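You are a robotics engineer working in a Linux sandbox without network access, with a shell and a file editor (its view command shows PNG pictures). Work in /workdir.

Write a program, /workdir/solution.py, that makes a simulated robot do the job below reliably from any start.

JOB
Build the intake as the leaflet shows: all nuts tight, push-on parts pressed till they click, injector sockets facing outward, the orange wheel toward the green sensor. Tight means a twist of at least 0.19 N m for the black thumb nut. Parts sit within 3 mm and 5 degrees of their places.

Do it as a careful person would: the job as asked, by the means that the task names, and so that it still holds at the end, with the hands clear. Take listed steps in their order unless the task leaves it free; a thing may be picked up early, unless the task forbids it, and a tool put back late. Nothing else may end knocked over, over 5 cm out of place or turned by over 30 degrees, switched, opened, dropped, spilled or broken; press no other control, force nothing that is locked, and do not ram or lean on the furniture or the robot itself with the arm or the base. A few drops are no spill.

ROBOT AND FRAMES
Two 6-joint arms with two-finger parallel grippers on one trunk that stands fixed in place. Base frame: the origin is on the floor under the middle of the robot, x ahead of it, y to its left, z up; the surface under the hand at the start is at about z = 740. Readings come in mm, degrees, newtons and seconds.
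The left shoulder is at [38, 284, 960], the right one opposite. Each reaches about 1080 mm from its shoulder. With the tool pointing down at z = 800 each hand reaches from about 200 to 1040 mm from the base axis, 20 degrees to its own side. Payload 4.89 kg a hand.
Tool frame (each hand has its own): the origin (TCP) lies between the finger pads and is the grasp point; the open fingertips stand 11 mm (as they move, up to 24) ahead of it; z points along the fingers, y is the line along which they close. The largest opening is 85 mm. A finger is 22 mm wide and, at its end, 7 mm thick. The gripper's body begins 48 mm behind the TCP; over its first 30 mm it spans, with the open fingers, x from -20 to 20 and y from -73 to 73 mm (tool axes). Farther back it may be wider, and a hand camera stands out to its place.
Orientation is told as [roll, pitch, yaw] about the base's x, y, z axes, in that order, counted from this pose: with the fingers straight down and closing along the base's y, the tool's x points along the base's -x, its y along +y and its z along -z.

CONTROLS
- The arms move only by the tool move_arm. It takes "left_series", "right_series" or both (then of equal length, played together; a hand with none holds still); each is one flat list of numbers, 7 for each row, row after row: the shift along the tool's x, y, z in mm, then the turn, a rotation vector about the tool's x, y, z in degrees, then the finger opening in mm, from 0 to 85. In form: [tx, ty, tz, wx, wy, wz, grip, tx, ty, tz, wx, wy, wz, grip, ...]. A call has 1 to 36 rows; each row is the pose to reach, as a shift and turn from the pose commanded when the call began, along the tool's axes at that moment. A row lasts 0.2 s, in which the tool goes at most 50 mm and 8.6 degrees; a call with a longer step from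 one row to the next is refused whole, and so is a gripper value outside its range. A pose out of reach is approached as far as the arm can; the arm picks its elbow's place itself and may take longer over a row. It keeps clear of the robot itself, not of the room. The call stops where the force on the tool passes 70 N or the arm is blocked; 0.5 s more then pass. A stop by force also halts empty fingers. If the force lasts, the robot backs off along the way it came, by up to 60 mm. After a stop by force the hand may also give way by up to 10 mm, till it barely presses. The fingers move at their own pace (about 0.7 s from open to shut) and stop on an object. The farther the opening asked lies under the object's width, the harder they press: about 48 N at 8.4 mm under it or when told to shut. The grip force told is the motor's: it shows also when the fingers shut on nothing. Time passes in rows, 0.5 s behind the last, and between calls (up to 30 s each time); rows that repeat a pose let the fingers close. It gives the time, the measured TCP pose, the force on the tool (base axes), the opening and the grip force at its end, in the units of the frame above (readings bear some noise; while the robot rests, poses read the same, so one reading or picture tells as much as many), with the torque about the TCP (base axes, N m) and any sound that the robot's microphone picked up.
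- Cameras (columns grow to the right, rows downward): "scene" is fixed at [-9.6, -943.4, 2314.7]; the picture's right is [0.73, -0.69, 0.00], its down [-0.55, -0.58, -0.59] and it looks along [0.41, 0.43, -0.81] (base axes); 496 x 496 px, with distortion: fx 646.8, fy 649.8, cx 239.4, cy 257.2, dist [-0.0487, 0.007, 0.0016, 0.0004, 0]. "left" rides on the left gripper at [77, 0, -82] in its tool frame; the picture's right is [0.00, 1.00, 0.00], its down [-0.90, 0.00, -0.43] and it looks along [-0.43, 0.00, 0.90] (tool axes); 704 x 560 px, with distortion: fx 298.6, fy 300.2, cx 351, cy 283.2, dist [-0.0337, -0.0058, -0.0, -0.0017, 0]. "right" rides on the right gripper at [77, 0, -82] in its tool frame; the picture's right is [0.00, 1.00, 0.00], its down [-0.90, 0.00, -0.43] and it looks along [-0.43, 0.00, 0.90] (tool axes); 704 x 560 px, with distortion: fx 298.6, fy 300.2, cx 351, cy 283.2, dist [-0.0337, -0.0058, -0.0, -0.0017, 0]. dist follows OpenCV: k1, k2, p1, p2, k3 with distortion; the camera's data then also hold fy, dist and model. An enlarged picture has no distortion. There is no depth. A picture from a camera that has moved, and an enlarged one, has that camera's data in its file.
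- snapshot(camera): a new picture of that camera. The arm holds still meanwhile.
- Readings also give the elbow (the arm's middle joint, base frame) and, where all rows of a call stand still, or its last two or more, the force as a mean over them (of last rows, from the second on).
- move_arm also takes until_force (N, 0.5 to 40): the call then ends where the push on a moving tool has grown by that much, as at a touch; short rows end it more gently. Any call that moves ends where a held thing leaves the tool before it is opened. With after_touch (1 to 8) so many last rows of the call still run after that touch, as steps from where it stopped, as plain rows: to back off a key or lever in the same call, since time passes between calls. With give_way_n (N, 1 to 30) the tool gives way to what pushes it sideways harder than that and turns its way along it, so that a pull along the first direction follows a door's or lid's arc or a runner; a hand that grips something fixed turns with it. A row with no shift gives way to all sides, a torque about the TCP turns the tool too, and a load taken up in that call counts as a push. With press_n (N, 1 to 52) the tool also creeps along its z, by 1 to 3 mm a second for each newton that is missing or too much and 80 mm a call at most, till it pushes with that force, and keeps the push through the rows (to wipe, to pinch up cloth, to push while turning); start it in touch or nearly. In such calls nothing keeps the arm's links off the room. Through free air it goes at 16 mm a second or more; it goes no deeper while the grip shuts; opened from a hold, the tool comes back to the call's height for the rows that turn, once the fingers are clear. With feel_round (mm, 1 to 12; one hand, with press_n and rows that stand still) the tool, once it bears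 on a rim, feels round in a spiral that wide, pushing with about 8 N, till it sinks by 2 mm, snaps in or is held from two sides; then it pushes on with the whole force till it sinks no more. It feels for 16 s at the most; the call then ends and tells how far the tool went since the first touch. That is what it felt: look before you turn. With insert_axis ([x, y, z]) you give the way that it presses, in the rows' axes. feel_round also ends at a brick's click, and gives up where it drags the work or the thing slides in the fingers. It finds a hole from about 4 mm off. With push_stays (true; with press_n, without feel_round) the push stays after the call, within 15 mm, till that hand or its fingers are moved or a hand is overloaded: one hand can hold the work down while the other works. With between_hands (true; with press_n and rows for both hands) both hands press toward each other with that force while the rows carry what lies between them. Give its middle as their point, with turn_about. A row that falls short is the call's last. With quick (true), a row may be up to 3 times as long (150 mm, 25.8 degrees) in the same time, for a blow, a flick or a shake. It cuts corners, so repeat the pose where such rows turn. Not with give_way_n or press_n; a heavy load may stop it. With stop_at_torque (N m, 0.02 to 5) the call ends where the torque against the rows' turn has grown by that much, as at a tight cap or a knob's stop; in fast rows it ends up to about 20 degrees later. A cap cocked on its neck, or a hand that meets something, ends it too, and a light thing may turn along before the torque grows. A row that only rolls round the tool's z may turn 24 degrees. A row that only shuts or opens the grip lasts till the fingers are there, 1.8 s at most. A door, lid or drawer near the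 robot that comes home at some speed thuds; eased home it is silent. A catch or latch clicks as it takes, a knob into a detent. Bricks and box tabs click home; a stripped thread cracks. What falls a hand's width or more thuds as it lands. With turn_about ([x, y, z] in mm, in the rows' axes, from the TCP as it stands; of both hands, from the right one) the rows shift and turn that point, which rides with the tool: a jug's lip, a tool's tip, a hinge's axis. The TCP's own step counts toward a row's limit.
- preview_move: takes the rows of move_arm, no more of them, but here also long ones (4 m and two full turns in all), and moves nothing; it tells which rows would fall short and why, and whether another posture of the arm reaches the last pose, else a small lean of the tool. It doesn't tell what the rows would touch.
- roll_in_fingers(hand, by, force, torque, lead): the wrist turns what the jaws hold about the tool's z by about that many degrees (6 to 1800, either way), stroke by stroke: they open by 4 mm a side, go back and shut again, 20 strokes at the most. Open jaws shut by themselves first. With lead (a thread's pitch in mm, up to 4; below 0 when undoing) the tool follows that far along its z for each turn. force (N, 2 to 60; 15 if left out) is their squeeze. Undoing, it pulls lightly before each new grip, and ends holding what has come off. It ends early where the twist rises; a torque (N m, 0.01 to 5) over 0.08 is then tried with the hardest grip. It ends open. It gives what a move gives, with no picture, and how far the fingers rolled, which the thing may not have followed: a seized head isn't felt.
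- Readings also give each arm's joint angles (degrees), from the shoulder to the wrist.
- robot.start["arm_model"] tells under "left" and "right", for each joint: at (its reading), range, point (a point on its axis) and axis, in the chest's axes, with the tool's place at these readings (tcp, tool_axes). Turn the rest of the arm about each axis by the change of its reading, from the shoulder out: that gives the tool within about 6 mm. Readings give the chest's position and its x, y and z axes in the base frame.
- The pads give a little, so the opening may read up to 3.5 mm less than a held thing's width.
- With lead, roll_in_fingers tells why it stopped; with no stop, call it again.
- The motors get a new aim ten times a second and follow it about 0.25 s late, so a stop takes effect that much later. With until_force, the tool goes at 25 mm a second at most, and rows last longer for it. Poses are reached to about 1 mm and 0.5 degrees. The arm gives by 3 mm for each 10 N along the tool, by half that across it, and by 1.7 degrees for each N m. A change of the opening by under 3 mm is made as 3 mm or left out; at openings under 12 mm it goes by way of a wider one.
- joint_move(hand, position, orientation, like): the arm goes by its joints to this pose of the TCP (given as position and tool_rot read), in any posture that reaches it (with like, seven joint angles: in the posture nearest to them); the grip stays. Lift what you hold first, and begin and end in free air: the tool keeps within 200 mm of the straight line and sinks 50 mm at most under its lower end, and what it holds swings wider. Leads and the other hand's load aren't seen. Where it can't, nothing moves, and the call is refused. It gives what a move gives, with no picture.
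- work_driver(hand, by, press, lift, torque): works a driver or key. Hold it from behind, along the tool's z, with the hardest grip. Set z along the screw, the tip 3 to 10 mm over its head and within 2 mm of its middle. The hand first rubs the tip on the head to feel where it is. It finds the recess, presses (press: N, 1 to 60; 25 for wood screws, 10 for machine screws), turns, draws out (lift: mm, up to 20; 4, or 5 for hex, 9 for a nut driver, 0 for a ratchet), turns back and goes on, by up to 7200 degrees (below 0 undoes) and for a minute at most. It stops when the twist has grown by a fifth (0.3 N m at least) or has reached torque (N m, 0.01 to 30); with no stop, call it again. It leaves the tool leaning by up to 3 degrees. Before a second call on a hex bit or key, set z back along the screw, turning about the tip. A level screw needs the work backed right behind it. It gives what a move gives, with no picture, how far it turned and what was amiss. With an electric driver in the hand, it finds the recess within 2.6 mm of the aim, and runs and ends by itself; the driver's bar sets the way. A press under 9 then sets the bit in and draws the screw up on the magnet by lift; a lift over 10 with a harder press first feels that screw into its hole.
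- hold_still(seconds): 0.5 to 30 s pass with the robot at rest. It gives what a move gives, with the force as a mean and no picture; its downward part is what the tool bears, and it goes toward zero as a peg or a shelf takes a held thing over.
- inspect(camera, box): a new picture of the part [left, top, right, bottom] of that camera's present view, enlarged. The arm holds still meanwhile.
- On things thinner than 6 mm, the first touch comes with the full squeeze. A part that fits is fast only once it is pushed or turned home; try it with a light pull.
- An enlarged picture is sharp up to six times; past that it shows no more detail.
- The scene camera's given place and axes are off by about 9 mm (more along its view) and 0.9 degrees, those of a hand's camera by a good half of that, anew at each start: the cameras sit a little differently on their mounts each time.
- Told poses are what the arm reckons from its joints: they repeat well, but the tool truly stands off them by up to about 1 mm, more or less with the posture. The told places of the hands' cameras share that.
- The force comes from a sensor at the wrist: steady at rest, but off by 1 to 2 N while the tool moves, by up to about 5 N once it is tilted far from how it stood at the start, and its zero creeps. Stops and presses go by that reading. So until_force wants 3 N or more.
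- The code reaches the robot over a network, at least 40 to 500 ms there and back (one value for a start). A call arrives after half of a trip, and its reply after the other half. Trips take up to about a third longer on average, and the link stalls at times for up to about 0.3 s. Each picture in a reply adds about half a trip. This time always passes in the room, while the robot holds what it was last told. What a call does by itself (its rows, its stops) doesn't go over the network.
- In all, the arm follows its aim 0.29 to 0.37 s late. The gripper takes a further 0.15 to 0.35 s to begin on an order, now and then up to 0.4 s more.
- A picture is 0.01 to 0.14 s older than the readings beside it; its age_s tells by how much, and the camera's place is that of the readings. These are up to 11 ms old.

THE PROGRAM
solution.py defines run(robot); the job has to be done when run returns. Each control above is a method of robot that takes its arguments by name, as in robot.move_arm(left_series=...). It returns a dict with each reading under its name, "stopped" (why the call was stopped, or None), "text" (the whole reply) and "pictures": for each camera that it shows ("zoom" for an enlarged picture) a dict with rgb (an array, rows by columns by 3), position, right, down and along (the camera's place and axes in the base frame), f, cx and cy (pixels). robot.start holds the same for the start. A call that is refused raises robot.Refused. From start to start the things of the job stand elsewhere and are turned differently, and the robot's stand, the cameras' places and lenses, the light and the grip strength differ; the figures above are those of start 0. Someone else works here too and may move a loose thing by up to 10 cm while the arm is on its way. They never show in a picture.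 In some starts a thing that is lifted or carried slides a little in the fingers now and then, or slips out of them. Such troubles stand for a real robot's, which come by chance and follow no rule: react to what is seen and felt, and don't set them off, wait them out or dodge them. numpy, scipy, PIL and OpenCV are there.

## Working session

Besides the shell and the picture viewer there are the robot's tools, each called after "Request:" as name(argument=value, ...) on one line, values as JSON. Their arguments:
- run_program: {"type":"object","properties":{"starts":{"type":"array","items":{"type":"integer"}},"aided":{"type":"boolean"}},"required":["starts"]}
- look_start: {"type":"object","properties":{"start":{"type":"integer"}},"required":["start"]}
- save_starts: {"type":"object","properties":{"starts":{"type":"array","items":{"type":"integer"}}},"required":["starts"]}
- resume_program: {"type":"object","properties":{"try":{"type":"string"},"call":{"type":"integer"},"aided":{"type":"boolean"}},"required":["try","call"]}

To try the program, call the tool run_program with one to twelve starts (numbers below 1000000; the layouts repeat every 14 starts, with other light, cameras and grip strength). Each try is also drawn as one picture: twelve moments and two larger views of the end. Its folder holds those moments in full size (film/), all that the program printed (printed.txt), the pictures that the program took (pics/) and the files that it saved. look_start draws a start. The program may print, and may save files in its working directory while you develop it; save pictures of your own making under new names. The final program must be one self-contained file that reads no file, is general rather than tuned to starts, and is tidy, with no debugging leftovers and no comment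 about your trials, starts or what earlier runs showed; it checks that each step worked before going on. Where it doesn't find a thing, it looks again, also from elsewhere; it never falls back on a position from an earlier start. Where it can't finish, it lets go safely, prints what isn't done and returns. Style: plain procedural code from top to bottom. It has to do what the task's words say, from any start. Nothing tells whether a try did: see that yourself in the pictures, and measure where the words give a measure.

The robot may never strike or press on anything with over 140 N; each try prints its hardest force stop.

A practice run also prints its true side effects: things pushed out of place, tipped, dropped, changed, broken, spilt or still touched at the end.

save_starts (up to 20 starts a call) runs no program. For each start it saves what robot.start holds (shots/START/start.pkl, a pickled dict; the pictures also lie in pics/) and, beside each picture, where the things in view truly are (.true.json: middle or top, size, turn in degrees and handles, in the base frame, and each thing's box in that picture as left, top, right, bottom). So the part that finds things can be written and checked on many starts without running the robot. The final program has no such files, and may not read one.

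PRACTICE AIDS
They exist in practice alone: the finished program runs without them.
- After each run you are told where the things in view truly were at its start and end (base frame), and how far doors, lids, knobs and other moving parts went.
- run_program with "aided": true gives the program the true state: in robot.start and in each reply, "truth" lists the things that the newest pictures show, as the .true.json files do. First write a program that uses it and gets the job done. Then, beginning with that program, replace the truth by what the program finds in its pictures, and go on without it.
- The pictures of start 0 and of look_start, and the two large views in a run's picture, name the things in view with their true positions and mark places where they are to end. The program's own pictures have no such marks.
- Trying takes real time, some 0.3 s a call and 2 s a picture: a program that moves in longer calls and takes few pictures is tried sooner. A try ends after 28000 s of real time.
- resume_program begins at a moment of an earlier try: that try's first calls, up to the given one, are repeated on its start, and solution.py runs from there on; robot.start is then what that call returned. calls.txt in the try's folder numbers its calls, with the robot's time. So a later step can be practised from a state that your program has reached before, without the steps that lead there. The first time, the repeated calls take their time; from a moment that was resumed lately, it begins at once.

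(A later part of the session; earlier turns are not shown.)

```bash
cd /workdir; cat src/55_looking.py
```

```text
# ---------------------------------------------------------------- looking around

def travel(hand, goal):
    rows = plan_way(hand, goal)
    if rows is None:
        raise Trouble(f'the {hand["name"]} arm has no free way')
    glide(hand, rows)


def park(hand):
    goal = pose([440, 560 * hand['side'], TABLE + 330], DOWN)
    if norm((goal - hand['aim'])[:3, 3]) > 20:
        travel(hand, goal)


def take_view(hand, point=None, radius=0):
    """A picture from a hand's camera: all of it, or enlarged round a point."""
    if point is None:
        picture = world['robot'].snapshot(camera=hand['name'])['pictures'][hand['name']]
    else:
        lens, (x, y, z) = hand['lens'], apply(inv(hand['tool'] @ hand['mount']), point)
        size = np.array(lens['rgb'].shape[1::-1])
        half = size / size[1] * np.clip(lens['f'] * radius / max(z, 1), size[1] / 12, size[1] / 2)
        middle = np.clip(lens['f'] * np.array([x, y]) / max(z, 1) + [lens['cx'], lens['cy']], half, size - half)
        box = [int(v) for v in (*(middle - half), *(middle + half))]
        picture = world['robot'].inspect(camera=hand['name'], box=box)['pictures']['zoom']
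    view, second = make_view(picture, hand), other(hand)
    view['grippers'] = [(gripper_pieces(round(min(85, hand['opening']))), view['tool']),
                        (gripper_pieces(round(min(85, second['opening']))) + WRIST_PIECES, second['tool'])]
    return view


def calibrate(hand):
    """Find the camera's true place on the hand, at a narrow and at a wide opening of the fingers."""
    for _ in range(3):
        hand['mount'], qualities = CAMERA, []
        for opening, give, count in ((20, 4.5, 20000), (85, 0.4, 0)):
            set_grip(hand, opening)
            view = take_view(hand, apply(hand['tool'], 5 * Z), 50)
            hand['mount'], quality = camera_mount(dict(view, grippers=[]), min(85, hand['opening']), give, count)
            qualities.append(quality)
        if min(qualities) > 0.62:
            break
        move_straight(hand, shifted(hand['aim'], 40 * X))


def go_and_see(hands, points, distance, near=None, earlier=()):
    """Bring a camera to where it has the points in plain sight, and give its hand.

    If it can, it stays `near` a tool pose, or looks from another side than the `earlier` views did.
    """
    middle = points.mean(0)
    turns = pairs(np.concatenate([[np.eye(4)], pairs(spins(45), turn([[20, 0, 0], [35, 0, 0]]))]), spins(30) @ pose(R=DOWN))
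    rays = apply(CAMERA, distance * unit([[0, 0, 1], [0, -0.4, 1]]))
    poses = pose(middle) @ pairs(turns, pose(-rays))
    sights = (poses @ CAMERA)[:, :3, 3] - middle
    cost = 3 + ((angle(sights, Z) - 55 * bool(earlier)) / 25) ** 2 + (lean(poses) / 30) ** 2
    for view in earlier:
        cost += 10 * (angle(sights, view['camera'][:3, 3] - middle) < 45)
    if near is not None:
        close = np.array([shifted(near @ pose(-back * Z), up * Z) for back in (55, 85) for up in (10, 40)])
        cost = np.r_[np.arange(4) / 4, cost + norm(rotvec(inv(near) @ poses), axis=1) / 60]
        poses = np.concatenate([close, poses])
    heights, tall = (widened(height_map(others()), margin) for margin in (12, ARM_MARGIN))
    choices = []
    for hand in hands:
        costs = cost + stance_cost(hand, poses, 0)
        free = [i for i in np.argsort(costs)[:150] if costs[i] < np.inf and arm_is_clear(hand, poses[i], tall)
                and clear_of(heights, apply(poses[i], hand_points(round(hand['grip']))), 8).all()]
        for i in free[:25]:
            eye = (poses[i] @ CAMERA)[:3, 3]
            covered = np.any([hidden(model(t['kind'])['solids'], apply(inv(t['pose']), points), apply(inv(t['pose']), eye))
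                              for t in others() if norm(centre_of(t) - middle) > 8] + [points[:, 2] < 0], axis=0)
            choices.append((costs[i] + 15 * covered.mean(), hand, poses[i]))
    for _, hand, T in sorted(choices, key=lambda choice: choice[0])[:8]:
        park(other(hand))
        rows = plan_way(hand, T)
        if rows:
            glide(hand, rows)
            return hand
    return None


def overview():
    """Pictures of the whole table from above."""
    views = []
    for hand in world['hands']:
        park(other(hand))
        set_grip(hand, 85)
        for x, y in ((520, 130), (780, 130), (800, 480), (520, 480)):
            travel(hand, pose([x, y * hand['side'], TABLE + 310], DOWN))
            views.append(take_view(hand))
    return views


def views_of(places, distance=230):
    views = []
    for place in places:
        hand = go_and_see(world['hands'], place + np.array([[0, -40, 0], [0, 0, 0], [0, 40, 0]]), distance)
        views += [take_view(hand)] if hand else []
    return views


def missing(kind):
    return KIT[kind] - sum(thing['kind'] == kind for thing in world['things'])


def add_things(kinds, views, rests=slice(None)):
    """Search the views for the things of these kinds that are still missing."""
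    for kind in filter(missing, kinds):
        for merit, _, T in search(kind, views, others(), model(kind)['rests'][rests], 3 * missing(kind) + 2):
            if missing(kind) and merit > LEAST_MERIT.get(kind, 0.8) and overlap(kind, T, others()) < 5:
                if not any(same_pose(kind, T, t['pose'], 16, 181) for t in world['things'] if t['kind'] == kind):
                    world['things'].append(dict(kind=kind, pose=T, loose=kind != 'base'))


def thing_of(kind):
    return next((thing for thing in world['things'] if thing['kind'] == kind), None)


def survey():
    """Find the table and all that lies on it; what the base hides is seen from behind it."""
    views = overview()
    world['table'] = find_table(views)
    add_things(list(KIT)[:5], views, slice(1))
    base = thing_of('base')
    if not base:
        raise Trouble('the base is not to be seen')
    views += views_of(apply(base['pose'], [[65, y, 5] for y in (140, 0, -140)]))
    base['pose'] = fit_resting('base', base['pose'], nearest_views(views, 'base', base['pose'], 4), others(base), 3)[0]
    leaflet = thing_of('leaflet')
    if leaflet:
        leaflet['pose'] = fit_leaflet(leaflet['pose'], views)
    for kind in KIT:
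        add_things([kind], views, slice({'injector': 6, 'grey sensor': 2}.get(kind, 1)))
    add_things(KIT, views)
    for kind in filter(missing, KIT):
        check_doubtful(kind, search(kind, views, others(), model(kind)['rests'], 5))


def check_doubtful(kind, found):
    """Have a close look at what might be a missing thing."""
    for merit, _, T in found[:3]:
        if missing(kind) and merit > 0.4:
            thing = dict(kind=kind, pose=T, loose=True)
            world['things'].append(thing)
            if not examine(thing):
                remove(thing)


def look_round(lost, reach):
    """Look from two sides round the place where a thing was last, on the table and on other things."""
    kind, place, views = lost['kind'], np.r_[centre_of(lost)[:2], TABLE + 20], []
    wanted, distance = missing(kind), 160 + 0.6 * reach + 1.2 * model(kind)['radius']
    for _ in range(2):
        hand = go_and_see(world['hands'], place + 60 * np.array([X, Y, -X, -Y]), distance, earlier=views)
        if hand:
            set_grip(hand, 85)
            views.append(take_view(hand))
    add_things([kind], views)
    if missing(kind) == wanted and views:
        found = best_first(search_near(lost, views, others(), reach + 20) + search_perched(lost, views, others(), reach))
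        check_doubtful(kind, [item for k, item in enumerate(found)
                              if not any(same_pose(kind, item[2], T, 20, 181) for _, _, T in found[:k])])


def look_for(kind):
    """Search again for a missing thing: where it was last, all over the table, then closer and from other sides."""
    (x0, y0), (x1, y1) = world['table']
    wanted, in_vain = missing(kind), world['searches in vain'].get(kind, 0)
    if kind in world['lost']:
        look_round(world['lost'][kind], 130 + 80 * in_vain)
    for x in (None, x0 + 480, x0 + 290, x0 + 100):
        if missing(kind) == wanted:
            views = views_of([np.array([x, y, TABLE]) for y in np.linspace(y0 + 150, y1 - 150, 5)], 280) if x else overview()
            add_things([kind], views)
    world['searches in vain'][kind] = in_vain + 1 if missing(kind) == wanted else 0


def look_for_missing():
    for kind in KIT:
        while missing(kind) and world['searches in vain'].get(kind, 0) < 2:
            look_for(kind)


def remove(thing):
    world['things'] = [t for t in world['things'] if t is not thing]


def lose(thing):
    remove(thing)
    world['lost'][thing['kind']] = thing


def is_gone(thing, view):
    """Whether a view shows clearly that a thing is no longer at its place on the table."""
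    image = unexplained(view, others(thing))
    seen = np.mean(lookup(view, image, apply(thing['pose'], model(thing['kind'])['spots'])) != UNSEEN)
    poses = shifted(thing['pose'], np.array(list(itertools.product((-3, 0, 3), (-3, 0, 3), (0,)))))
    return (seen > 0.8 and norm(centre_of(thing) - view['camera'][:3, 3]) < 380
            and colour_scores(thing['kind'], poses, [view], [image]).max() < 0.05)


def note_changes(view, skipped=None):
    """Follow the loose things that have been moved."""
    for thing in others(skipped):
        if thing['loose'] and thing['kind'] != 'leaflet' and is_gone(thing, view):
            found = search_near(thing, [view], others(thing), 130)
            if found and found[0][0] > LEAST_MERIT.get(thing['kind'], 0.8):
                thing['pose'] = found[0][2]
            else:
                lose(thing)


def examine(thing, leg=None):
    """Go and measure a loose thing from close by, from more sides while in doubt. Tells whether it was found."""
    kind, m, views, looks = thing['kind'], model(thing['kind']), [], 0
    hand, near = (leg['hand'], thing['pose'] @ leg['hold']) if leg else (None, None)
    for _ in range(6):
        before, target = centre_of(thing), (apply(thing['pose'], m['spots'][:30]), 150 + m['radius'] / 2, near, views)
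        hand = hand and go_and_see([hand], *target) or go_and_see(world['hands'], *target)
        if not hand:
            break
        wide, near, looks = take_view(hand), None, looks + 1
        note_changes(wide, thing)
        views += [take_view(hand, before, m['radius'] + 22), wide][:1 + (m['radius'] > 60)]
        known, perched = others(thing), not at_rest(kind, thing['pose'])
        found = search_near(thing, views, known, 18)
        if perched or not found or found[0][1] < GOOD_FIT:
            moved = [item for item in search_near(thing, [wide], known, 130) if not same_pose(kind, item[2], thing['pose'], 20, 181)]
            found = best_first(found + moved + (search_perched(thing, views, known, 25) if perched or looks > 1 else []))
        if found and found[0][0] > LEAST_MERIT.get(kind, 0.8):
            merit, quality, thing['pose'] = found[0]
            rival = max([0] + [other_merit for other_merit, _, T in found if not same_pose(kind, T, thing['pose'], 5, 20)])
            perched = not at_rest(kind, thing['pose'])
            if norm(centre_of(thing) - before) > 20:
                views, looks = [], 0
            elif quality > GOOD_FIT and merit > rival + 0.15 and looks > perched or looks >= 3:
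                thing['pose'] = (fit_perched if perched else fit_resting)(kind, thing['pose'], views, known, 1)[0]
                return True
        elif looks >= 2:
            break
    return False
```

```bash
cd /workdir; cat src/50_planning.py
```

```text
# ---------------------------------------------------------------- room to move

MAP_CORNER, MAP_SIZE = np.array([250, -950]), np.array([1200, 1900])
# From easy to tight: the fingers' gap beside the part, the margin to other things, and the cost of it.
ROOMS = ((6, 4, 0), (4, 2.5, 1), (2.5, 1.2, 3))
ARM_MARGIN = 68


def footprint(thing):
    """The heights of a thing's top over the cells of the map that it covers."""
    if not np.array_equal(thing.get('drawn'), thing['pose']):
        thing['drawn'], thing['patches'] = thing['pose'], []
        for piece in model(thing['kind'])['solids']:
            corners = apply(thing['pose'], np.vstack(piece['rings']))[:, :2] - MAP_CORNER
            low, high = (np.clip(c, 0, MAP_SIZE).astype(int) for c in (corners.min(0), corners.max(0) + 2))
            x, y = np.arange(low[0], high[0])[:, None] + MAP_CORNER[0], np.arange(low[1], high[1]) + MAP_CORNER[1]
            normals = piece['normals'] @ thing['pose'][:3, :3].T
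            bottom, top = np.zeros(high - low), np.full(high - low, 2000.0)
            for (a, b, c), offset in zip(normals, piece['offsets'] + normals @ thing['pose'][:3, 3]):
                height = (offset - a * x - b * y) / (c or 1e-9)
                bottom, top = (np.maximum(bottom, height), top) if c < 0 else (bottom, np.minimum(top, height))
            thing['patches'].append((tuple(map(slice, low, high)), np.where(top >= bottom, top, 0).astype(np.int16)))
    return thing['patches']


def height_map(things):
    heights = np.zeros(MAP_SIZE, np.int16)
    for thing in things:
        for cells, tops in footprint(thing):
            heights[cells] = np.maximum(heights[cells], tops)
    return heights


def widened(heights, margin):
    size = 2 * round(margin) + 1
    shape = cv2.getStructuringElement(cv2.MORPH_ELLIPSE if margin < 5 else cv2.MORPH_RECT, (size, size))
    return cv2.dilate(heights, shape) + np.int16(margin + 1)


def room_maps(heights):
    """A map for the hand in each of the ROOMS, and one for the arm."""
    return [widened(heights, margin) for _, margin, _ in ROOMS] + [widened(heights, ARM_MARGIN)]


def height_at(heights, points):
    return heights[tuple(np.clip(points[..., k] - MAP_CORNER[k] + 0.5, 0, MAP_SIZE[k] - 1).astype(int) for k in (0, 1))]


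def clear_of(heights, points, floor=1.3):
    """Whether each point lies over the map and over the table."""
    return (points[..., 2] > height_at(heights, points)) & (points[..., 2] > TABLE + floor)


@functools.lru_cache(None)
def hand_points(opening):
    """Points on the hand; the farther from the fingertips, the more they stand out."""
    pads, pieces = pad_pieces(opening), gripper_pieces(opening)
    cloud = [edge_samples(pads, 4)[:, 0], *(ring for piece in pads for ring in piece['rings'])]
    for solids, step, margin in ((pieces[len(pads):], 7, 0.5), (WRIST_PIECES, 13, 5)):
        points, normals, _ = surface_samples(solids, step)
        cloud += [points + margin * normals, edge_samples(solids, 2 * step)[:, 0]]
    return np.vstack(cloud)


def arm_is_clear(hand, poses, tall):
    """Whether the arm's links stay over the table and over the arm's map."""
    return clear_of(tall, arm_balls(hand, poses)[..., :8, :], ARM_MARGIN).all()


def room_at(hand, T, width, maps):
    """The easiest of the ROOMS in which the fingers can come down round a part and shut; None if none."""
    if clear_of(maps[-2], apply(T, hand_points(round(width)))).all() and arm_is_clear(hand, T, maps[-1]):
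        for room, heights in zip(ROOMS, maps):
            points = hand_points(min(85, round(width + 2 * room[0])))
            if all(clear_of(heights, apply(P, points)).all() for P in (T, backed_off(T, 20))):
                return room
    return None


def backed_off(T, distance):
    """The pose from which the fingers come down: as straight above as the plane of their pads allows."""
    return shifted(T, distance * unit(Z - T[..., :3, 1] * T[..., 2:3, 1]))


def way_is_clear(hand, poses, heights, tall):
    """Whether the arm, the hand and what it holds can pass through the poses."""
    poses = np.concatenate([line(A, B, 12) for A, B in zip(poses, poses[1:])])
    joints = joints_for(hand, poses)
    balls = arm_at(hand, joints)[1]
    if not in_range(joints, 5).all() or not clear_of(tall, balls[:, :9], ARM_MARGIN).all():
        return False
    if arm_gap(balls, arm_balls(other(hand), other(hand)['aim'])).min() < 10 or shoulder_gap(hand, balls).min() < 5:
        return False
    points = hand_points(round(min(85, hand['opening'])))
    if hand['held']:
        skin = model(hand['held']['kind'])['skin']
        points = np.vstack([points, apply(hand['hold'], skin[::1 + len(skin) // 500])])
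    return clear_of(heights, apply(poses, points), 8).all()


def way_up(hand, T, height):
    """The corners of a way up from a pose; at the end of the arm's reach it slants towards the shoulder."""
    inward = unit((hand['shoulder'] - T[:3, 3]) * [1, 1, 0])
    for early, late in ((0, 0), (0, 0.3), (0, 0.6), (0.3, 0.6)):
        first = shifted(T, min(height, 30) * (Z + early * inward))
        top = shifted(first, max(height - 30, 0) * (Z + late * inward))
        if in_range(joints_for(hand, np.array([first, top])), 2 + 10 * early).all():
            return [T, first, top]
    return None


def plan_way(hand, goal):
    """Rows that lead to a pose, over all that stands between."""
    plain = height_map(others())
    heights, tall = widened(plain, 12), widened(plain, ARM_MARGIN)
    rises = []
    for T in (hand['aim'], goal):
        ways = filter(None, (way_up(hand, T, height) for height in (0, 20, 45, 75, 110, 150, 200, 260)))
        rises.append([way for way in ways if way_is_clear(hand, [way[-1]] * 2, heights, tall)])
    ends = sorted(itertools.product(*rises), key=lambda pair: pair[0][-1][2, 3] + pair[1][-1][2, 3])
    inner = shifted(between(hand['aim'], goal, 0.5), 0)
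    inner[:3, 3] = 520, inner[1, 3], TABLE + 330
    for through in ([], [inner]):
        for up, down in ends:
            stations = [up[-1], *through, down[-1]]
            across = [T for A, B in zip(stations, stations[1:]) for T in joint_way(hand, A, B, 20 if hand['held'] else 35)]
            if in_range(joints_for(hand, np.array(stations)), 5).all() and way_is_clear(hand, [up[-1]] + across, heights, tall):
                rows = [[T for A, B, step in zip(way, way[1:], steps) if not np.allclose(A, B) for T in line(A, B, step)]
                        for way, steps in ((up, (20, 20)), (down[::-1], (20, 10)))]
                return rows[0] + across + rows[1]
    return None


# ---------------------------------------------------------------- holds and routes

def pinch(at, width, spins_of_fingers, tilts, bites, cost=0, axes=np.eye(3)):
    """Holds whose pads meet at a point. `bites` tells how far the fingertips reach past it."""
    at = np.array([0, 0, at] if np.isscalar(at) else at, float)
    turns = pairs(turn(np.array(spins_of_fingers)[:, None] * Z), turn(np.array(tilts)[:, None] * Y))
    return [(pose(at, axes) @ turns @ pose(R=DOWN) @ pose((bite - fingertip(width)) * Z), width, cost + 0.7 * i)
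            for i, bite in enumerate(bites)]


def around(middles, spread, step):
    return [middle + offset for middle in middles for offset in np.arange(-spread, spread + 0.1, step)]


ANY_SPIN, ALONG_X, ALONG_Y = range(0, 360, 15), (90, 270), (0, 180)
STEEP, ANY_TILT, SIDEWAYS = around([0], 30, 7.5), around([0], 135, 7.5), around([-90, 90], 40, 10)
ENDS = rot(90 * X)
PINCHES = {
    'injector': pinch(31, 17, around(ALONG_Y, 15, 7.5), STEEP, (7, 4))
    + pinch(9, 17, np.arange(0, 360, 7.5), SIDEWAYS, (5.5, 3.5)) + pinch(12, 17, np.arange(0, 360, 7.5), SIDEWAYS, (5.5, 3.5), 0.3)
    + pinch((-5.2, 0, 31.5), 27.3, around(ALONG_X, 7.5, 7.5), SIDEWAYS, (5, 3), 1)
    + pinch(52, 10, np.arange(0, 360, 7.5), SIDEWAYS, (4,), 2) + pinch(26, 52, ALONG_Y, ANY_SPIN, (5, 3), 2, ENDS),
    'rail': [hold for y in (0, -20, 20) for hold in pinch((0, y, 18), 19, ALONG_X, ANY_TILT, (7, 2), abs(y) / 10)],
    'cover': pinch(53, 40, ANY_SPIN, STEEP, (4.5, 3, 1.5)),
    'nut': pinch(9.6, 23.2, ANY_SPIN, ANY_TILT + [-6, -4.5, 4.5, 6], (5.5, 3, 1))
    + pinch(6.5, 23.2, ANY_SPIN, SIDEWAYS, (5.5, 3, 1), 0.5) + pinch(7.5, 15, ALONG_Y, ANY_SPIN, (7,), 2, ENDS),
    'blue trumpet': pinch(53, 50, ANY_SPIN, ANY_TILT, (12, 7)) + pinch(9.5, 42, ANY_SPIN, SIDEWAYS, (10,), 1),
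    'silver trumpet': pinch(35, 50, ANY_SPIN, ANY_TILT, (11, 7)) + pinch(9.5, 42, ANY_SPIN, SIDEWAYS, (10,), 1),
    'green sensor': pinch(16, 18, ANY_SPIN, ANY_TILT, (6, 4)) + pinch(4, 19, ANY_SPIN, SIDEWAYS, (6, 4), 1.5)
    + pinch(13, 26, ALONG_Y, ANY_SPIN, (7,), 2, ENDS),
    'grey sensor': pinch(9.5, 20, ALONG_X, ANY_TILT, (5.5, 3.5)) + pinch(9.5, 28, ALONG_Y, ANY_TILT, (5.5, 3.5))
    + pinch(12.5, 25, ALONG_Y, ANY_SPIN, (4,), 2, ENDS),
    'restrictor': pinch(50, 47, ANY_SPIN, ANY_TILT, (11, 7)) + pinch(8, 49, ANY_SPIN, SIDEWAYS, (11,), 1)
    + pinch(31, 62, ALONG_Y, ANY_SPIN, (10,), 2, ENDS),
    'throttle': pinch(17, 48.6, ANY_SPIN, ANY_TILT, (9, 4)) + pinch(32, 39.6, ANY_SPIN, STEEP, (4.5,), 2),
    'filter': pinch(50, 48, ANY_SPIN, ANY_TILT, (10, 5)) + pinch(13, 57.2, ANY_SPIN, SIDEWAYS, (8,), 1),
}


def only_pads_touch(points, width):
    """Whether a part, given by its points in the tool's frame, keeps clear of the rest of the gripper."""
    x, y, z = points.T
    back = fingertip(width) - z
    beside = (back > 0) & (abs(x) < np.interp(back, (0, 3.7, 30, 36), (7.3, 11.3, 11.3, 20)))
    return not (beside & (abs(y) < width / 2 + 35) & ((abs(y) > width / 2 + 1) | (z < -45))).any()


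@functools.lru_cache(None)
def holds(kind):
    """The tool poses in a part's frame at which it is usually held, their widths and their costs."""
    m = model(kind)
    points = np.vstack([m['skin'][::1 + len(m['skin']) // 1500], m['corners']])
    kept = [(G, width, cost) for poses, width, cost in PINCHES[kind] for G in poses
            if only_pads_touch(apply(inv(G), points), width)]
    return tuple(map(np.array, zip(*kept)))


def rough_holds(hand, kind, P, count=20000):
    """Holds found by trial for a part as it lies: wherever two of its faces would meet the pads squarely."""
    m, random, up = model(kind), np.random.default_rng(), P[2, :3]
    skin, normals = (m[key][::1 + len(m['skin']) // 3000] for key in ('skin', 'skin_normals'))
    i = random.choice(np.flatnonzero(abs(normals @ up) < 0.6), count)
    y = unit(normals[i] + random.normal(0, 0.07, (count, 3)))
    z = np.einsum('nij,nj->ni', rot(y * random.uniform(-60, 60, (count, 1))), unit(y * (y @ up)[:, None] - up))
    tips = pose(skin[i], np.stack([np.cross(y, z), y, z], -1)) @ pose(random.uniform((-6, 0, 3), (6, 0, 11), (count, 3)))
    kept = [(np.eye(4), 0, np.inf)]
    for G in tips[stance_cost(hand, P @ tips @ pose(-22 * Z)) < np.inf][:4000]:
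        points, facing = apply(inv(G), skin), normals @ G[:3, 1]
        x, y, z = points.T
        under_pads = (z < 0) & (z > -36) & (abs(x) < np.interp(-z, (0, 3.7), (7, 11)))
        low, high = y[under_pads].min(), y[under_pads].max()
        a, b = (points[under_pads & (z < -2.5) & (abs(y - face) < 0.6) & (side * facing > 0.93)] for face, side in ((low, -1), (high, 1)))
        if len(a) and len(b) and high - low < 72 and norm((a[:, None] - b)[..., ::2], axis=-1).min() < 1.5 + (high - low) / 6:
            middle, bite = apply(G, (a.mean(0) + b.mean(0)) / 2), min(-a[:, 2].min(), -b[:, 2].min(), 8)
            G = G @ pose([0, (low + high) / 2, -fingertip(high - low)])
            if only_pads_touch(apply(inv(G), skin), high - low):
                kept.append((G, high - low, 8 - bite + norm(np.cross(middle - m['centre'], up)) / 8))
    return tuple(map(np.array, zip(*kept)))


def stance_cost(hand, T, rise=30):
    """How awkward tool poses are for an arm; infinite where it cannot take them and rise from them."""
    joints = joints_for(hand, T)
    fine = in_range(joints) & in_range(joints_for(hand, shifted(T, rise * Z))) & (shoulder_gap(hand, arm_at(hand, joints)[1]) > 30)
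    cost = (joints[..., 5] / 130) ** 4 + (18 / joints[..., 2].clip(8)) ** 2 + ((joints[..., 4] - 90) / 65) ** 4
    for missed in hand['unreached']:
        cost += 10 * (norm((T - missed)[..., :3, 3], axis=-1) < 100) * (angle(T[..., :3, 2], missed[:3, 2]) < 20)
    return np.where(fine, cost + norm(T[..., :3, 3] - hand['shoulder'], axis=-1) / 400, np.inf)


def lean(T):
    return angle(T[..., :3, 2], -Z)


def cheapest(legs):
    return min(filter(None, legs), key=lambda leg: leg['cost'], default=None)


def picks(hand, choice, P, maps):
    """The holds of a choice by which a hand can take a part from a pose, the cheapest first."""
    grips, widths, costs = choice
    T = P @ grips
    cost = costs + stance_cost(hand, T) + (lean(T) / 30) ** 2 + (T[:, 2, 1] / 0.15) ** 2
    rooms = [(i, room_at(hand, T[i], widths[i], maps)) for i in np.flatnonzero((cost < np.inf) & (lean(T) < 63) & (abs(T[:, 2, 1]) < 0.62))]
    found = [dict(cost=cost[i] + room[2], hand=hand, hold=grips[i], width=widths[i], pick_room=room) for i, room in rooms if room]
    return sorted(found, key=lambda pick: pick['cost'])


def holds_from_above(hand, kind, most_lean):
    """The holds by which a hand might bring a part to its seat, whether or not it can take it so."""
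    return [dict(cost=cost, hand=hand, hold=G, width=width) for G, width, cost in zip(*holds(kind)) if lean(G) < most_lean]


def carry(options, goals, maps, most_lean):
    """The cheapest of one hand's picks and the goal poses that go together, as a leg of a route; None if none."""
    if not options:
        return None
    T = pairs(goals, np.array([pick['hold'] for pick in options]))
    upright = np.flatnonzero(lean(T) < most_lean)
    cost = np.array([pick['cost'] for pick in options])[upright % len(options)]
    cost += stance_cost(options[0]['hand'], T[upright]) + (lean(T[upright]) / (most_lean / 2.5)) ** 2
    best = None
    for k in np.argsort(cost)[:150]:
        if cost[k] >= (best['cost'] if best else np.inf):
            break
        pick = options[upright[k] % len(options)]
        room = room_at(pick['hand'], T[upright[k]], pick['width'], maps)
        if room:
            best = cheapest([best, dict(pick, cost=cost[k] + room[2] / 2, goal=goals[upright[k] // len(options)], room=room)])
    return best


def hands_apart(A, width_a, B, width_b):
    """Whether two hands can hold the same part, the second coming in with its fingers open."""
    solids = gripper_pieces(round(width_a + 8)) + gripper_pieces(round(width_a)) + WRIST_PIECES
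    return all(depth_in(solids, apply(inv(A) @ B, hand_points(round(width_b + gap)))).max() < -1.8 for gap in (0, 11))


def from_shoulders(places):
    return np.max([norm((places - hand['shoulder'])[:, :2], axis=1) for hand in world['hands']], axis=0)


def meeting(giver, A, B):
    """A pose over the table at which two hands can hold a part by the holds A and B, and draw back; None if none."""
    places = places_on_table(65)
    places = places[np.argsort(from_shoulders(places) + 1000 * ~on_table(places, 120))[:5]]
    turns = pairs(np.concatenate([[np.eye(4)], pairs(spins(45), turn(np.outer((30, 60, 90), X)))]), spins(15))
    poses = pairs(pose(np.vstack([places + 140 * Z, places + 230 * Z])), turns)
    stances = [(hand, np.array([poses @ G, poses @ G @ pose(-110 * Z)])) for hand, G in ((giver, A), (other(giver), B))]
    cost = poses[:, 2, 3] / 100 - 4 * poses[:, 2, 2]
    cost += sum(stance_cost(hand, T).sum(0) + (lean(T[0]) / 90) ** 4 for hand, T in stances)
    heights, tall = (widened(height_map(others()), margin) for margin in (35, 80))
    for i in np.argsort(cost)[:min(400, np.isfinite(cost).sum())]:
        a, b = (arm_balls(hand, T[:, i]) for hand, T in stances)
        if arm_gap(a[:, None], b, 8).min() > 75 and clear_of(tall, np.array([a, b])[:, :, :9], 80).all():
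            if all(clear_of(heights, apply(T[:, i], hand_points(30)), 35).all() for _, T in stances):
                return poses[i]
    return None


def hand_over_leg(kind, options, goals, maps, most_lean):
    """A leg on which the other hand takes the part over and brings it to the goal; None if none."""
    giver = options[0]['hand']
    from_above = holds_from_above(other(giver), kind, most_lean)
    for _ in range(6):
        second = carry(from_above, goals, maps, most_lean)
        if not second:
            break
        apart = [pick for pick in options if norm((pick['hold'] - second['hold'])[:3, 3]) > 20 and pick['hold'][2, 3] < 30]
        for pick in apart[:25 if kind == 'injector' else 150]:
            if hands_apart(pick['hold'], pick['width'], second['hold'], second['width']):
                if meeting(giver, pick['hold'], second['hold']) is not None:
                    return dict(pick, cost=pick['cost'] + second['cost'], second=second)
        from_above = [pick for pick in from_above if pick['hold'] is not second['hold']]
    return None


def near_edge(places):
    """How far places lie within the margin of the table from which a part might roll off."""
    return np.maximum(240 - abs(places[..., None, :2] - world['table']).min((-1, -2)), 0)


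def room_round(heights, places):
    return height_at(cv2.distanceTransform((heights == 0).astype(np.uint8), cv2.DIST_L2, 3), places)


def free_spots(heights, count):
    """Roomy places on the table, within easy reach and well away from its edges."""
    places = places_on_table(20)
    places = places[on_table(places, 55)]
    room = room_round(heights, places)
    merit, spots = np.minimum(room, 90) - np.maximum(from_shoulders(places) - 820, 0) / 8 - near_edge(places) / 4, []
    for spot in world['bad spots']:
        merit[norm(places - spot, axis=1) < 70] -= 100
    while len(spots) < count and merit.max() > -np.inf:
        spots.append((places[merit.argmax()], room[merit.argmax()]))
        merit[norm(places - spots[-1][0], axis=1) < 90] = -np.inf
    return spots


def resting_goals(kind, heights):
    """Sets of poses in which a part can be put down on the way, upright ones first."""
    m = model(kind)
    rests = sorted(m['rests'][:{'injector': 2, 'rail': 1}.get(kind)], key=lambda rest: -rest[2, 2])
    spots = [spot for spot, room in free_spots(heights, 8) if room > min(m['radius'], 60) + 10]
    for rest in rests:
        for spot in spots:
            poses = pose(spot) @ spins(15) @ rest
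            poses = poses[clear_of(heights, apply(poses, m['spots']) + 2 * Z, 0).all(1)]
            if len(poses) >= 6:
                yield from [poses] if kind in ROUND and abs(rest[2, 2]) > 0.9 else np.array_split(poses, 6)


def plan_route(thing, seats, most_lean, rough):
    """The first leg of the shortest route of a part to one of its seat poses; None if none.

    A `rough` route begins with a hold found by trial, which only serves to get the part to a better place.
    """
    kind, heights, hands = thing['kind'], height_map(others(thing)), world['hands']
    maps = room_maps(heights)
    if not any(carry(holds_from_above(hand, kind, most_lean), seats, maps, most_lean) for hand in hands):
        return None
    routes, seen, detours = [[]], list(thing.get('stops', [])), 0
    while routes:
        route = routes.pop(0)
        P, by_trial = route[-1]['goal'] if route else thing['pose'], rough and not route
        options = [picks(hand, rough_holds(hand, kind, P) if by_trial else holds(kind), P, maps) for hand in hands]
        leg = None if by_trial else cheapest(carry(found, seats, maps, most_lean) for found in options)
        if not leg and (kind == 'injector' and not by_trial or kind == 'rail' and P[2, 2] < 0.5):
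            leg = cheapest(hand_over_leg(kind, found, seats, maps, most_lean) for found in options if found)
        if leg:
            return dict(route[0] if route else leg, last=not route)
        if any(options) and detours < 8:
            detours += 1
            stops = (cheapest(carry(found, goals, maps, 63) for found in options) for goals in resting_goals(kind, heights))
            fresh = [leg for leg in stops if leg and not any(same_pose(kind, leg['goal'], T, 30, 30) for T in seen)]
            for leg in sorted(fresh, key=lambda leg: leg['cost'] - 10 * leg['goal'][2, 2] + near_edge(leg['goal'][:3, 3]) / 40)[:8]:
                seen.append(leg['goal'])
                routes.append(route + [leg])
            routes.sort(key=lambda route: 0.9 * len(route) - round(route[-1]['goal'][2, 2]))
    return None


def drag_ways(thing, heights):
    """The free level shifts of a part, along its axis if it can roll; those towards more room and the arms first."""
    P, ways = thing['pose'], 60 * spins(10)[:, :3, 0]
    rolls = thing['kind'] in (*ROUND, 'injector') and abs(P[2, 2]) < 0.5
    points = apply(P, model(thing['kind'])['spots']) + 2 * Z
    free = [clear_of(heights, points + share * ways[:, None], 0).sum(1) for share in np.linspace(0, 1, 7)]
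    ways = ways[(np.min(free, axis=0) == free[0]) & (abs(ways @ P[:3, 2]) >= 55 * rolls)]
    ends = centre_of(thing) + ways
    reach = np.min([norm((ends - hand['shoulder'])[:, :2], axis=1) for hand in world['hands']], axis=0)
    return ways[np.argsort(np.maximum(reach, 900) + near_edge(ends) / 2 - np.minimum(room_round(heights, ends), 70))]


def plan_drag(thing, count=20000):
    """A hand, a tool pose with the shut fingertips on top of a part, and a shift that is free for both; None if none."""
    m, P, random = model(thing['kind']), thing['pose'], np.random.default_rng()
    heights, own = height_map(others(thing)), height_map([thing])
    turns = rot(random.uniform(-55, 55, (count, 3)) * [1, 1, 0]) @ rot(random.uniform(0, 360, (count, 1)) * Z) @ DOWN
    corners = apply(pose(R=turns), np.vstack([piece['rings'][1] for piece in pad_pieces(0)]))
    spots = random.choice(apply(P, m['skin'][m['skin_normals'] @ P[2, :3] > 0.97]), count)
    poses = pose(spots - corners[range(count), corners[..., 2].argmin(1)], turns)
    cost = lean(poses) / 15 + norm((spots - centre_of(thing))[:, :2], axis=1) / 5 - spots[:, 2] / 3
    maps, points = room_maps(heights), hand_points(0)
    for way in drag_ways(thing, heights)[:8]:
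        for hand in sorted(world['hands'], key=lambda hand: norm(hand['shoulder'] - P[:3, 3])):
            costs = cost + stance_cost(hand, poses, 10) + stance_cost(hand, shifted(poses, way), 10)
            for i in np.argsort(costs)[:min(300, np.isfinite(costs).sum())]:
                path = shifted(poses[i], np.outer(np.linspace(0, 1, 7), way))
                if clear_of(own, apply(poses[i], points) + Z).all() and arm_is_clear(hand, path, maps[-1]):
                    if clear_of(maps[1], apply(path, points), 3).all():
                        return hand, poses[i], way
    return None
```

```bash
cd /workdir; cat src/00_header.py src/45_finding.py; cat dev/hooks.py; cat dev/x9.py
```

```text
"""Build the intake as its leaflet shows.

The hand cameras find each part by its colours and measure it by its edges. A planner chooses the
hand and the hold, if need be by way of the other hand or the table. Each part is lined up with its
seat by sight, pressed or screwed home by force, and looked at again once it is let go.
Lengths are in mm and angles in degrees; a pose is a 4 x 4 matrix.
"""
import contextlib
import functools
import itertools

import cv2
import numpy as np
from scipy.spatial.transform import Rotation

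TABLE = 740.0

# ---------------------------------------------------------------- finding the things

KIT = {'base': 1, 'leaflet': 1, 'cover': 1, 'holder': 1, 'rail': 1, 'blue trumpet': 2, 'filter': 1, 'injector': 4,
       'green sensor': 1, 'restrictor': 1, 'throttle': 1, 'silver trumpet': 2, 'grey sensor': 1, 'nut': 4}
LEAST_MERIT = {'base': 0.75, 'leaflet': 0.6, 'cover': 0.65, 'injector': 0.55, 'throttle': 0.7, 'filter': 0.7}
GOOD_FIT = 0.5


def find_table(views):
    """The lowest and highest x and y of the table top, as far as the views show it."""
    grid = np.stack(np.meshgrid(np.arange(250, 1400, 5.0), np.arange(-1100, 1100, 5.0), TABLE, indexing='ij'), -1)[:, :, 0]
    seen = np.array([lookup(view, shades(view), grid) for view in views])
    wood = ((seen == 0).sum(0) > 0.3 * (seen != UNSEEN).sum(0)).astype(np.uint8)
    labels = cv2.connectedComponents(cv2.morphologyEx(wood, cv2.MORPH_OPEN, np.ones((5, 5))))[1]
    top = grid[(labels > 0) & (np.bincount(labels.ravel())[labels] > 1500)][:, :2]
    return np.percentile(top, [0.2, 99.8], axis=0)


def on_table(points, margin=0):
    low, high = world['table']
    return ((points[..., :2] > low + margin) & (points[..., :2] < high - margin)).all(-1)


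def others(thing=None):
    """The things that are not in a hand, but for one."""
    return [t for t in world['things'] if t is not thing and not t.get('hand')]


def centre_of(thing):
    return apply(thing['pose'], model(thing['kind'])['centre'])


def overlap(kind, T, known):
    """How deep a thing at this pose would stand in the known things."""
    m = model(kind)
    points, centre = apply(T, m['spots']), apply(T, m['centre'])
    near = [t for t in known if norm(centre_of(t) - centre) < m['radius'] + model(t['kind'])['radius']]
    return max([depth_in(model(t['kind'])['solids'], apply(inv(t['pose']), points)).max() for t in near], default=-1)


def nearest_views(views, kind, T, count):
    """The views that show the most of a thing."""
    points = apply(T, model(kind)['spots'])
    detail = [np.mean(lookup(view, shades(view), points) != UNSEEN) * view['f'] / norm(view['camera'][:3, 3] - T[:3, 3])
              for view in views]
    return [views[i] for i in np.argsort(detail)[::-1][:count] if detail[i] > 0.05]


def on_the_table(kind, T):
    return shifted(T, (TABLE - apply(T, model(kind)['corners'])[:, 2].min()) * Z)


def at_rest(kind, T):
    """Whether a pose is one in which a thing can rest on the bare table."""
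    m = model(kind)
    ups = m['rests'][:, 2, :3]
    off = abs(angle(ups, Z) - angle(T[2, :3], Z)) if kind in ROUND else angle(ups, T[2, :3])
    return off.min() < 12 and abs(apply(T, m['corners'])[:, 2].min() - TABLE) < 1


def fit_resting(kind, T, views, known, shift):
    """Fit a thing that rests on the table and lies within about twice `shift` of a pose."""
    m, tilt = model(kind), 0.05 if abs(T[2, 2]) > 0.999 else 3 if kind == 'injector' else 0.7
    for size in (shift, max(1, shift / 4)):
        give = size, size, 0.1, tilt, tilt, min(8, 100 * size / m['radius'])
        T, quality = fit_edges(m, on_the_table(kind, T), views, give, known, count=600, tolerance=max(0.5, size / 4))
    return on_the_table(kind, T), quality


def fit_perched(kind, T, views, known, shift):
    """Fit a thing that may be tilted any way, at any height."""
    m = model(kind)
    for size in np.maximum(0.7, shift * np.array([1.6, 0.7, 0.3])):
        give = [size] * 3 + [min(12, 120 * size / m['radius'])] * 3
        T, quality = fit_edges(m, T, views, give, known, count=2500, tolerance=max(0.5, size / 2.5))
    return T, quality


def fit_leaflet(T, views):
    """Shift and turn the leaflet till the rim of its front divides the paper from the wood."""
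    slope = np.linspace(0, 1, 12)[:, None] * [152, 0, 263]
    rim = np.vstack([np.linspace(-213, 213, 24)[:, None] * Y, slope + 213 * Y, slope - 213 * Y])
    outward = np.repeat([-X, Y, -Y], [24, 12, 12], axis=0)
    for size in (90, 40, 15, 5):
        moves = np.random.default_rng(0).uniform(-size, size, (600, 3))
        poses = T @ pose(moves * [0.4, 1, 0], rot(moves[:, 2:] / 7 * Z))
        T = poses[np.argmax(sum(np.sign(gap) * BARE[lookup(view, shades(view), apply(poses, rim + gap * size * outward))].sum(1)
                                for view in views for gap in (-0.5, -0.15, 0.15, 0.5)))]
    return T


def ranked(kind, guesses, views, images, known, perched=False):
    """Fit guessed poses by their edges. Gives (merit, share of edges matched, pose) for each, the likeliest first."""
    found = []
    for T in guesses:
        best = nearest_views(views, kind, T, 3)
        if best:
            T, quality = (fit_perched if perched else fit_resting)(kind, T, best, known, 2 + model(kind)['radius'] / 35)
            depth = np.clip(overlap(kind, T, known) - 3, 0, 10)
            doubt = depth / 40 + max(0, GOOD_FIT - quality) if perched else depth / 10
            if not any(t['kind'] == kind and same_pose(kind, T, t['pose'], 12, 181) for t in known):
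                found.append((colour_scores(kind, T[None], views, images)[0] + quality - doubt, quality, T))
    return best_first(found)


def best_first(found):
    return sorted(found, key=lambda item: -item[0])


def search(kind, views, known, rests, count):
    """Where things of a kind may lie on the table."""
    images = [unexplained(view, known) for view in views]
    guesses = colour_search(kind, views, images, on_table, rests, count, 3)
    return ranked(kind, [T for score, T in guesses if score > 0.25], views, images, known)


def search_near(thing, views, known, reach):
    """How a thing may lie on the table close to where it was, trying each way in which it can rest."""
    kind, centre = thing['kind'], centre_of(thing)
    images = [unexplained(view, known) for view in views]
    guesses = []
    for rest in model(kind)['rests']:
        count = 1 if kind in ROUND and abs(rest[2, 2]) > 0.99 else 7 if kind == 'nut' else 3
        guesses += colour_search(kind, views, images, lambda p: norm((p - centre)[:, :2], axis=1) < reach, [rest], count, count)
    least = max([0.25] + [score - 0.22 for score, _ in guesses])
    guesses = [thing['pose']] * int(at_rest(kind, thing['pose'])) + [T for score, T in guesses if score > least]
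    return ranked(kind, guesses, views, images, known)


def settled(kind, places, turns, heights):
    """The poses in which a thing, so turned and with its centre over these places, touches what lies below."""
    m = model(kind)
    poses = pose(places * [1, 1, 0], turns) @ pose(-m['centre'])
    points = apply(poses, np.vstack([m['spots'], m['tips']]))
    return shifted(poses, (np.maximum(height_at(heights, points), TABLE) - points[..., 2]).max(1)[:, None] * Z)


def search_steps(kind):
    """The length and the angle by which the steps of a search are measured."""
    radius = model(kind)['radius']
    return min(radius, 45), min(25, 1800 / radius)


def best_apart(kind, poses, scores, count, per_place):
    """The poses that score best among those that differ clearly."""
    kept, scores, (size, swing) = [], scores.copy(), search_steps(kind)
    while len(kept) < count and scores.max() > -1:
        kept.append(poses[scores.argmax()])
        crowded = same_pose(kind, np.array(kept), kept[-1], size, 181).sum() >= per_place
        scores[same_pose(kind, poses, kept[-1], *((size, 181) if crowded else (size / 3, 1.2 * swing)))] = -1
    return np.array(kept)


def search_perched(thing, views, known, reach):
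    """How a thing may lie close to where it was if it is tilted, or lies on other things.

    The wide cover does not tumble, and has the base's own colours: it is told by its edges as well.
    """
    kind, m, random = thing['kind'], model(thing['kind']), np.random.default_rng()
    heights, images = height_map(known), [discounted(view, known) for view in views]
    outlines = [(visible_edges(m, thing['pose'], view, ()), view) for view in views if kind == 'cover']
    size, swing = search_steps(kind)
    count, margin = int(np.clip(2000 * (reach / size) ** 2, 9000, 36000)), 5 + m['radius'] / 10
    places = centre_of(thing) + random.uniform(-reach, reach, (count, 3))
    turns = rot(random.normal(0, 14, (count, 3))) @ thing['pose'][:3, :3]
    if kind != 'cover':
        resting = rot(random.uniform(0, 360, (count, 1)) * Z) @ random.choice(m['rests'], count)[:, :3, :3]
        turns = random.choice(np.concatenate([turns[::2], resting, Rotation.random(count).as_matrix()]), count)
    kept = np.concatenate([settled(kind, places[i], turns[i], heights) for i in np.array_split(range(count), 10)])
    poses, within_touch = kept[:0], widened(heights, margin)
    for spread in (1, 0.8, 0.6, 0.45, 0.3, 0.2, 0.1, 0):
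        poses = np.concatenate([kept, poses])
        scores = colour_scores(kind, poses, views, images)
        for edges, view in outlines:
            if len(edges) > 50:
                scores += 2 * edge_scores(edges[::1 + len(edges) // 150], poses, view, 2 + 2 * spread) / len(views)
        kept = best_apart(kind, poses, scores, *((80, 20) if spread else (12, 6)))
        poses = np.repeat(kept, 40, axis=0)
        centres, moves = (poses @ np.r_[m['centre'], 1])[:, :3], random.normal(0, spread, (2, len(poses), 3))
        poses = pose(centres + moves[0] * size / 4, rot(swing * moves[1])) @ pose(-centres) @ poses
        points = apply(poses, np.vstack([m['spots'], m['tips']]))
        poses = poses[~clear_of(within_touch, points, margin).all(1) & (points[..., 2].min(1) > TABLE - 3)]
    return ranked(kind, [thing['pose'], *kept], views, images, known, perched=True)

# ================= DEV HOOKS
import time as _time, pickle as _pk, os as _os, traceback as _tb, resource as _rs
np.set_printoptions(precision=1, suppress=True, linewidth=200)
_LIMIT = 3600; _GO_ON = False; _print = print; _said = []
def print(*a, **k):
    if 'file' in k: return _print(*a, **k)
    if a[0] != 'Trouble:' or (str(a[1]) not in _said and len(_said) < 6): _print(*a, **k)
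    if a[0] == 'Trouble:' and str(a[1]) not in _said: _said.append(str(a[1]))
_D = dict(n=0, clock=0, depth=0, step=0, stack=[], nv=0)
_LOG = open('log.txt', 'w'); _VF = open('views.pkl', 'wb')
def _log(*a): print('%4d %6.1f' % (_D['n'], _D['clock']), ' ' * _D['depth'], *a, file=_LOG, flush=True)
class _Stop(BaseException): pass
class _Rob:
    def __init__(s, r): s.r = r; s.start = r.start; s.Refused = r.Refused
    def __getattr__(s, name):
        def f(**k):
            try: r = getattr(s.r, name)(**k)
            except Exception as e: _log('REFUSED', name, e); raise
            _D['n'] += 1; _D['clock'] = r.get('clock', _D['clock'])
            ex = {a: b for a, b in r.items() if not a.startswith(('left', 'right', 'chest', 'stopped in', 'taken', 'stops so far')) and 'times; it' not in a and a not in ('text', 'clock', 'truth', 'pictures') and b is not None}
            if 'press' in _D['stack']: ex.pop('heard', 0)
            if ex and not (len(ex) == 1 and 'until_force' in k and 'changed by as much' in str(ex.get('stopped'))): _log('REPLY', name, ex)
            _D['reply'] = r
            if 'left the tool' in str(r.get('stopped')):
                n = 'left' if 'left hand' in r['stopped'] else 'right'; b = thing_of('base')['pose'][:3, 3]
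                _log('SLIP', n, 'at', np.array(r[n + '_position']), 'rel base', np.array(r[n + '_position']) - b, 'pick', _D.get('pick'), 'w', r[n + '_gripper_width'], r[n + '_grip_force'], r.get('heard'), _D['stack'][-2:])
            if _D['clock'] > _LIMIT: raise _Stop('time')
            if 'press' in _D['stack'] or 'start_thread' in _D['stack'] or name == 'roll_in_fingers':
                h = _D['hand']; n = h['name']; T = pose(r[n + '_position'], Rotation.from_euler('xyz', r[n + '_tool_rot'], degrees=True).as_matrix() @ DOWN) @ h['hold']
                d = (T - _D['seat'])[:3, 3] if 'press' not in _D['stack'] else np.array(r[n + '_position']) - _D['home'][:3, 3]; F = r[n + '_contact_force']
                if 'press' in _D['stack']: _D.setdefault('tr', []).append(('%.1f/%.0f' % (d[2], F[2])) + ('!' + r['heard'] if r.get('heard') else '')); _D['lat'] = max(_D.get('lat', (0,)), (norm(F[:2]), str(d[:2]), str(np.array(F[:2]))))
                else: _log('  .', d, 'F', np.array(F), 'M', r[n + '_moment'], 'w', r[n + '_gripper_width'])
            return r
        return f
_grip = set_grip
def set_grip(hand, o):
    _grip(hand, o)
    if 'grasp' in _D['stack']: _log('grip', o, '->', hand['opening'], 'force', _D['reply'][hand['name'] + '_grip_force'])
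def _brief(x):
    if isinstance(x, dict): return x.get('name') or (x.get('kind') and '%s%s' % (x['kind'], centre_of(x).round())) or ('hold' in x and 'leg[%s w%.0f %s last=%s%s cost%.1f]' % (x['hand']['name'], x['width'], x.get('pick_room'), x.get('last'), ' H' * ('second' in x), x['cost'])) or 'dict'
    if isinstance(x, np.ndarray): return str(x[:3, 3]) + 'l%.0f' % lean(x) if x.shape == (4, 4) else str(x) if x.size < 4 else 'arr'
    if isinstance(x, (list, tuple)): return '(' + ','.join(map(_brief, x)) + ')' if len(x) < 4 else 'n%d' % len(x)
    return '%.2f' % x if isinstance(x, float) else str(x)[:30]
def _wrap(name):
    g = globals()[name]
    def f(*a, **k):
        _log(name, *map(_brief, a)); _D['depth'] += 1; _D['stack'].append(name)
        if name == 'line_up': _D['hand'] = a[0]
        if name == 'tighten': _D['hand'], _D['seat'] = a[0], a[2]
        if name == 'press': _D['home'] = a[1]
        if name == 'grasp': _D['pick'] = (a[1]['kind'], a[2][:3, 3].round().tolist(), _D['clock'])
        try:
            r = g(*a, **k)
            if name == 'line_up': _D['seat'] = r
            if name == 'press': _log('PRESS', ' '.join(_D.pop('tr', [])), 'lat', *_D.pop('lat', (0,))[1:])
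            if r is not None and name not in ('look_at_held', 'search_perched', 'plan_route', 'overview', 'views_of', 'go_and_see', 'line_up', 'insert'): _log('->', _brief(r))
            return r
        except Trouble as e:
            if not getattr(e, 'seen', 0): e.seen = 1; _log('TROUBLE', e)
            raise
        finally: _D['depth'] -= 1; _D['stack'].pop()
    globals()[name] = f
for _n in 'calibrate survey look_for look_round check_doubtful lose examine dislodge drag plan_drag come_over pick_up search_perched grasp put_down hand_over line_up press press_on_top start_thread tighten nearest_hold insert check_seated lay_aside route_for look_at_held'.split():
    if _n in globals(): _wrap(_n)
for _n in globals().get('_MORE', '').split(): _wrap(_n)
def _things(): return [{k: v for k, v in t.items() if k not in ('patches', 'drawn')} for t in world['things']]
_take = take_view
def take_view(hand, *a, **k):
    v = _take(hand, *a, **k); v['id'] = _D['n']; o = other(hand)
    _pk.dump(dict(id=v['id'], rgb=cv2.imencode('.jpg', v['rgb'], [1, 93, cv2.IMWRITE_JPEG_SAMPLING_FACTOR, cv2.IMWRITE_JPEG_SAMPLING_FACTOR_444])[1], f=v['f'], centre=v['centre'], camera=v['camera'], tool=v['tool'], opening=hand['opening'], other=(o['opening'], o['tool']),
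                  things=_things(), stack=list(_D['stack']), hold=hand.get('hold'), held=hand['held'] and hand['held']['kind'], table=world.get('table'), wood=world['wood'], truth=_D['reply'].get('truth'), step=_D['step']), _VF); _VF.flush()
    return v
_fit = fit_edges
def fit_edges(m, expected, views, give, *a, **k):
    T, q = _fit(m, expected, views, give, *a, **k); top = _D['stack'][-1] if _D['stack'] else ''
    if top not in ('survey', 'look_for') and '_search' not in _D['stack'] and views:
        kind = next((n for n in PIECES if model(n)['solids'] is m['solids']), 'pads'); R = views[0]['tool'][:3, :3] if top in ('look_at_held', 'hand_over') else np.eye(3)
        _log('fit', kind, 'v', [v.get('id') for v in views], 'q%.2f' % q, (apply(T, m['centre']) - apply(expected, m['centre'])) @ R, rotvec(T @ inv(expected)) @ R)
        _pk.dump(dict(fit=kind, ids=[v.get('id') for v in views], T=T, expected=expected, q=q, top=top, give=give), _VF)
    return T, q
_search = ranked
def ranked(kind, *a, **k):
    _D['stack'].append('_search')
    try: r = _search(kind, *a, **k)
    finally: _D['stack'].pop()
    _log('search', kind, [v.get('id') for v in a[1]][-3:], len(r), ' '.join('%.2f(%.2f)@%.0f,%.0f,%.0f/%.0f' % (x[0], x[1], *apply(x[2], model(kind)['centre']), angle(x[2][:3, 2], Z)) for x in r[:5])); return r
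_do = do_step
def do_step(*a):
    i = _D['step'] = STEPS.index(a); _log('=== STEP', i, a[0], 'cpu %.0f' % _time.process_time())
    if not _os.path.exists('ck%d.pkl' % i):
        _pk.dump(dict(n=_D['n'], things=_things(), table=world['table'], wood=world['wood'], hands=[{k: v for k, v in h.items() if k not in ('lens',)} | dict(lens={k: (v if k != 'rgb' else np.zeros(v.shape[:2] + (0,))) for k, v in h['lens'].items()}) for h in world['hands']]), open('ck%d.pkl' % i, 'wb'))
    if i > _STOP: raise _Stop('stop')
    return _do(*a)
_keep = keep_trying
def keep_trying(action, *a):
    def logged(*a):
        try: return action(*a)
        except Trouble as e:
            if not getattr(e, 'seen', 0): _log('TROUBLE', e)
            raise
        except Exception: _log('Error', _tb.format_exc()); raise
    ok = _keep(logged, *a)
    if not ok: _log('FAILED', a); print('FAILED', a)
    return ok or (_GO_ON and action is do_step)
_run = run
def run(robot):
    global set_up, get_ready
    rob = _Rob(robot); steps = list(STEPS)
    if _RESUME:
        c = _pk.load(open('/workdir/runs/%s/ck%d.pkl' % _RESUME, 'rb')); _D['n'] = c['n']
        def set_up(r): world.update({'robot': r, 'lost': {}, 'searches in vain': {}, 'bad spots': [], 'clicks': 0}, **{k: c[k] for k in ('things', 'table', 'wood', 'hands')}); STEPS[:] = steps[_RESUME[1]:]; [(h.setdefault('unreached', []), h.setdefault('told mount', CAMERA)) for h in world['hands']]
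        def get_ready(): STEPS[:] = steps
    try: _run(rob)
    except _Stop: pass
    except Exception: _log(_tb.format_exc()); print(_tb.format_exc()[-700:])
    _log('END cpu %.0f rss %d' % (_time.process_time(), _rs.getrusage(0).ru_maxrss / 1024))

# experiment: let the big parts fall on or beside the base several times
_LIMIT = 4600
_rng = np.random.default_rng(); _ins = insert; _drops = [0]
def insert(hand, support, place, gap):
    b = thing_of('base')['pose'][:3, 3]; thing = hand['held']; kind = thing['kind']
    if _drops[0] < 5 and kind in ('cover', 'rail'):
        H = widened(height_map(others()), 12); seat = support['pose'] @ place
        pts = np.vstack([hand_points(60), apply(hand['hold'], model(kind)['skin'][::10])])
        for _ in range(60):
            share = _rng.choice([0, 0, 0.25, 0.5])
            T = seat @ inv(hand['hold']); T = between(T, hand['aim'], share); T = shifted(T, _rng.normal(0, 15, 3)) @ turn(_rng.normal(0, 3, 3))
            P = apply(T, pts); T = shifted(T, ((np.maximum(height_at(H, P), TABLE + 10) - P[:, 2]).max() + _rng.uniform(3, 30)) * Z)
            rows = on_table(T[:3, 3], 90) and stance_cost(hand, T) < 9 and plan_way(hand, T)
            if rows:
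                _drops[0] += 1; glide(hand, rows); _log('DROP', kind, (T @ hand['hold'])[:3, 3] - b)
                set_grip(hand, hand['width'] + 20)
                raise Trouble('not lost?')
    return _ins(hand, support, place, gap)
```

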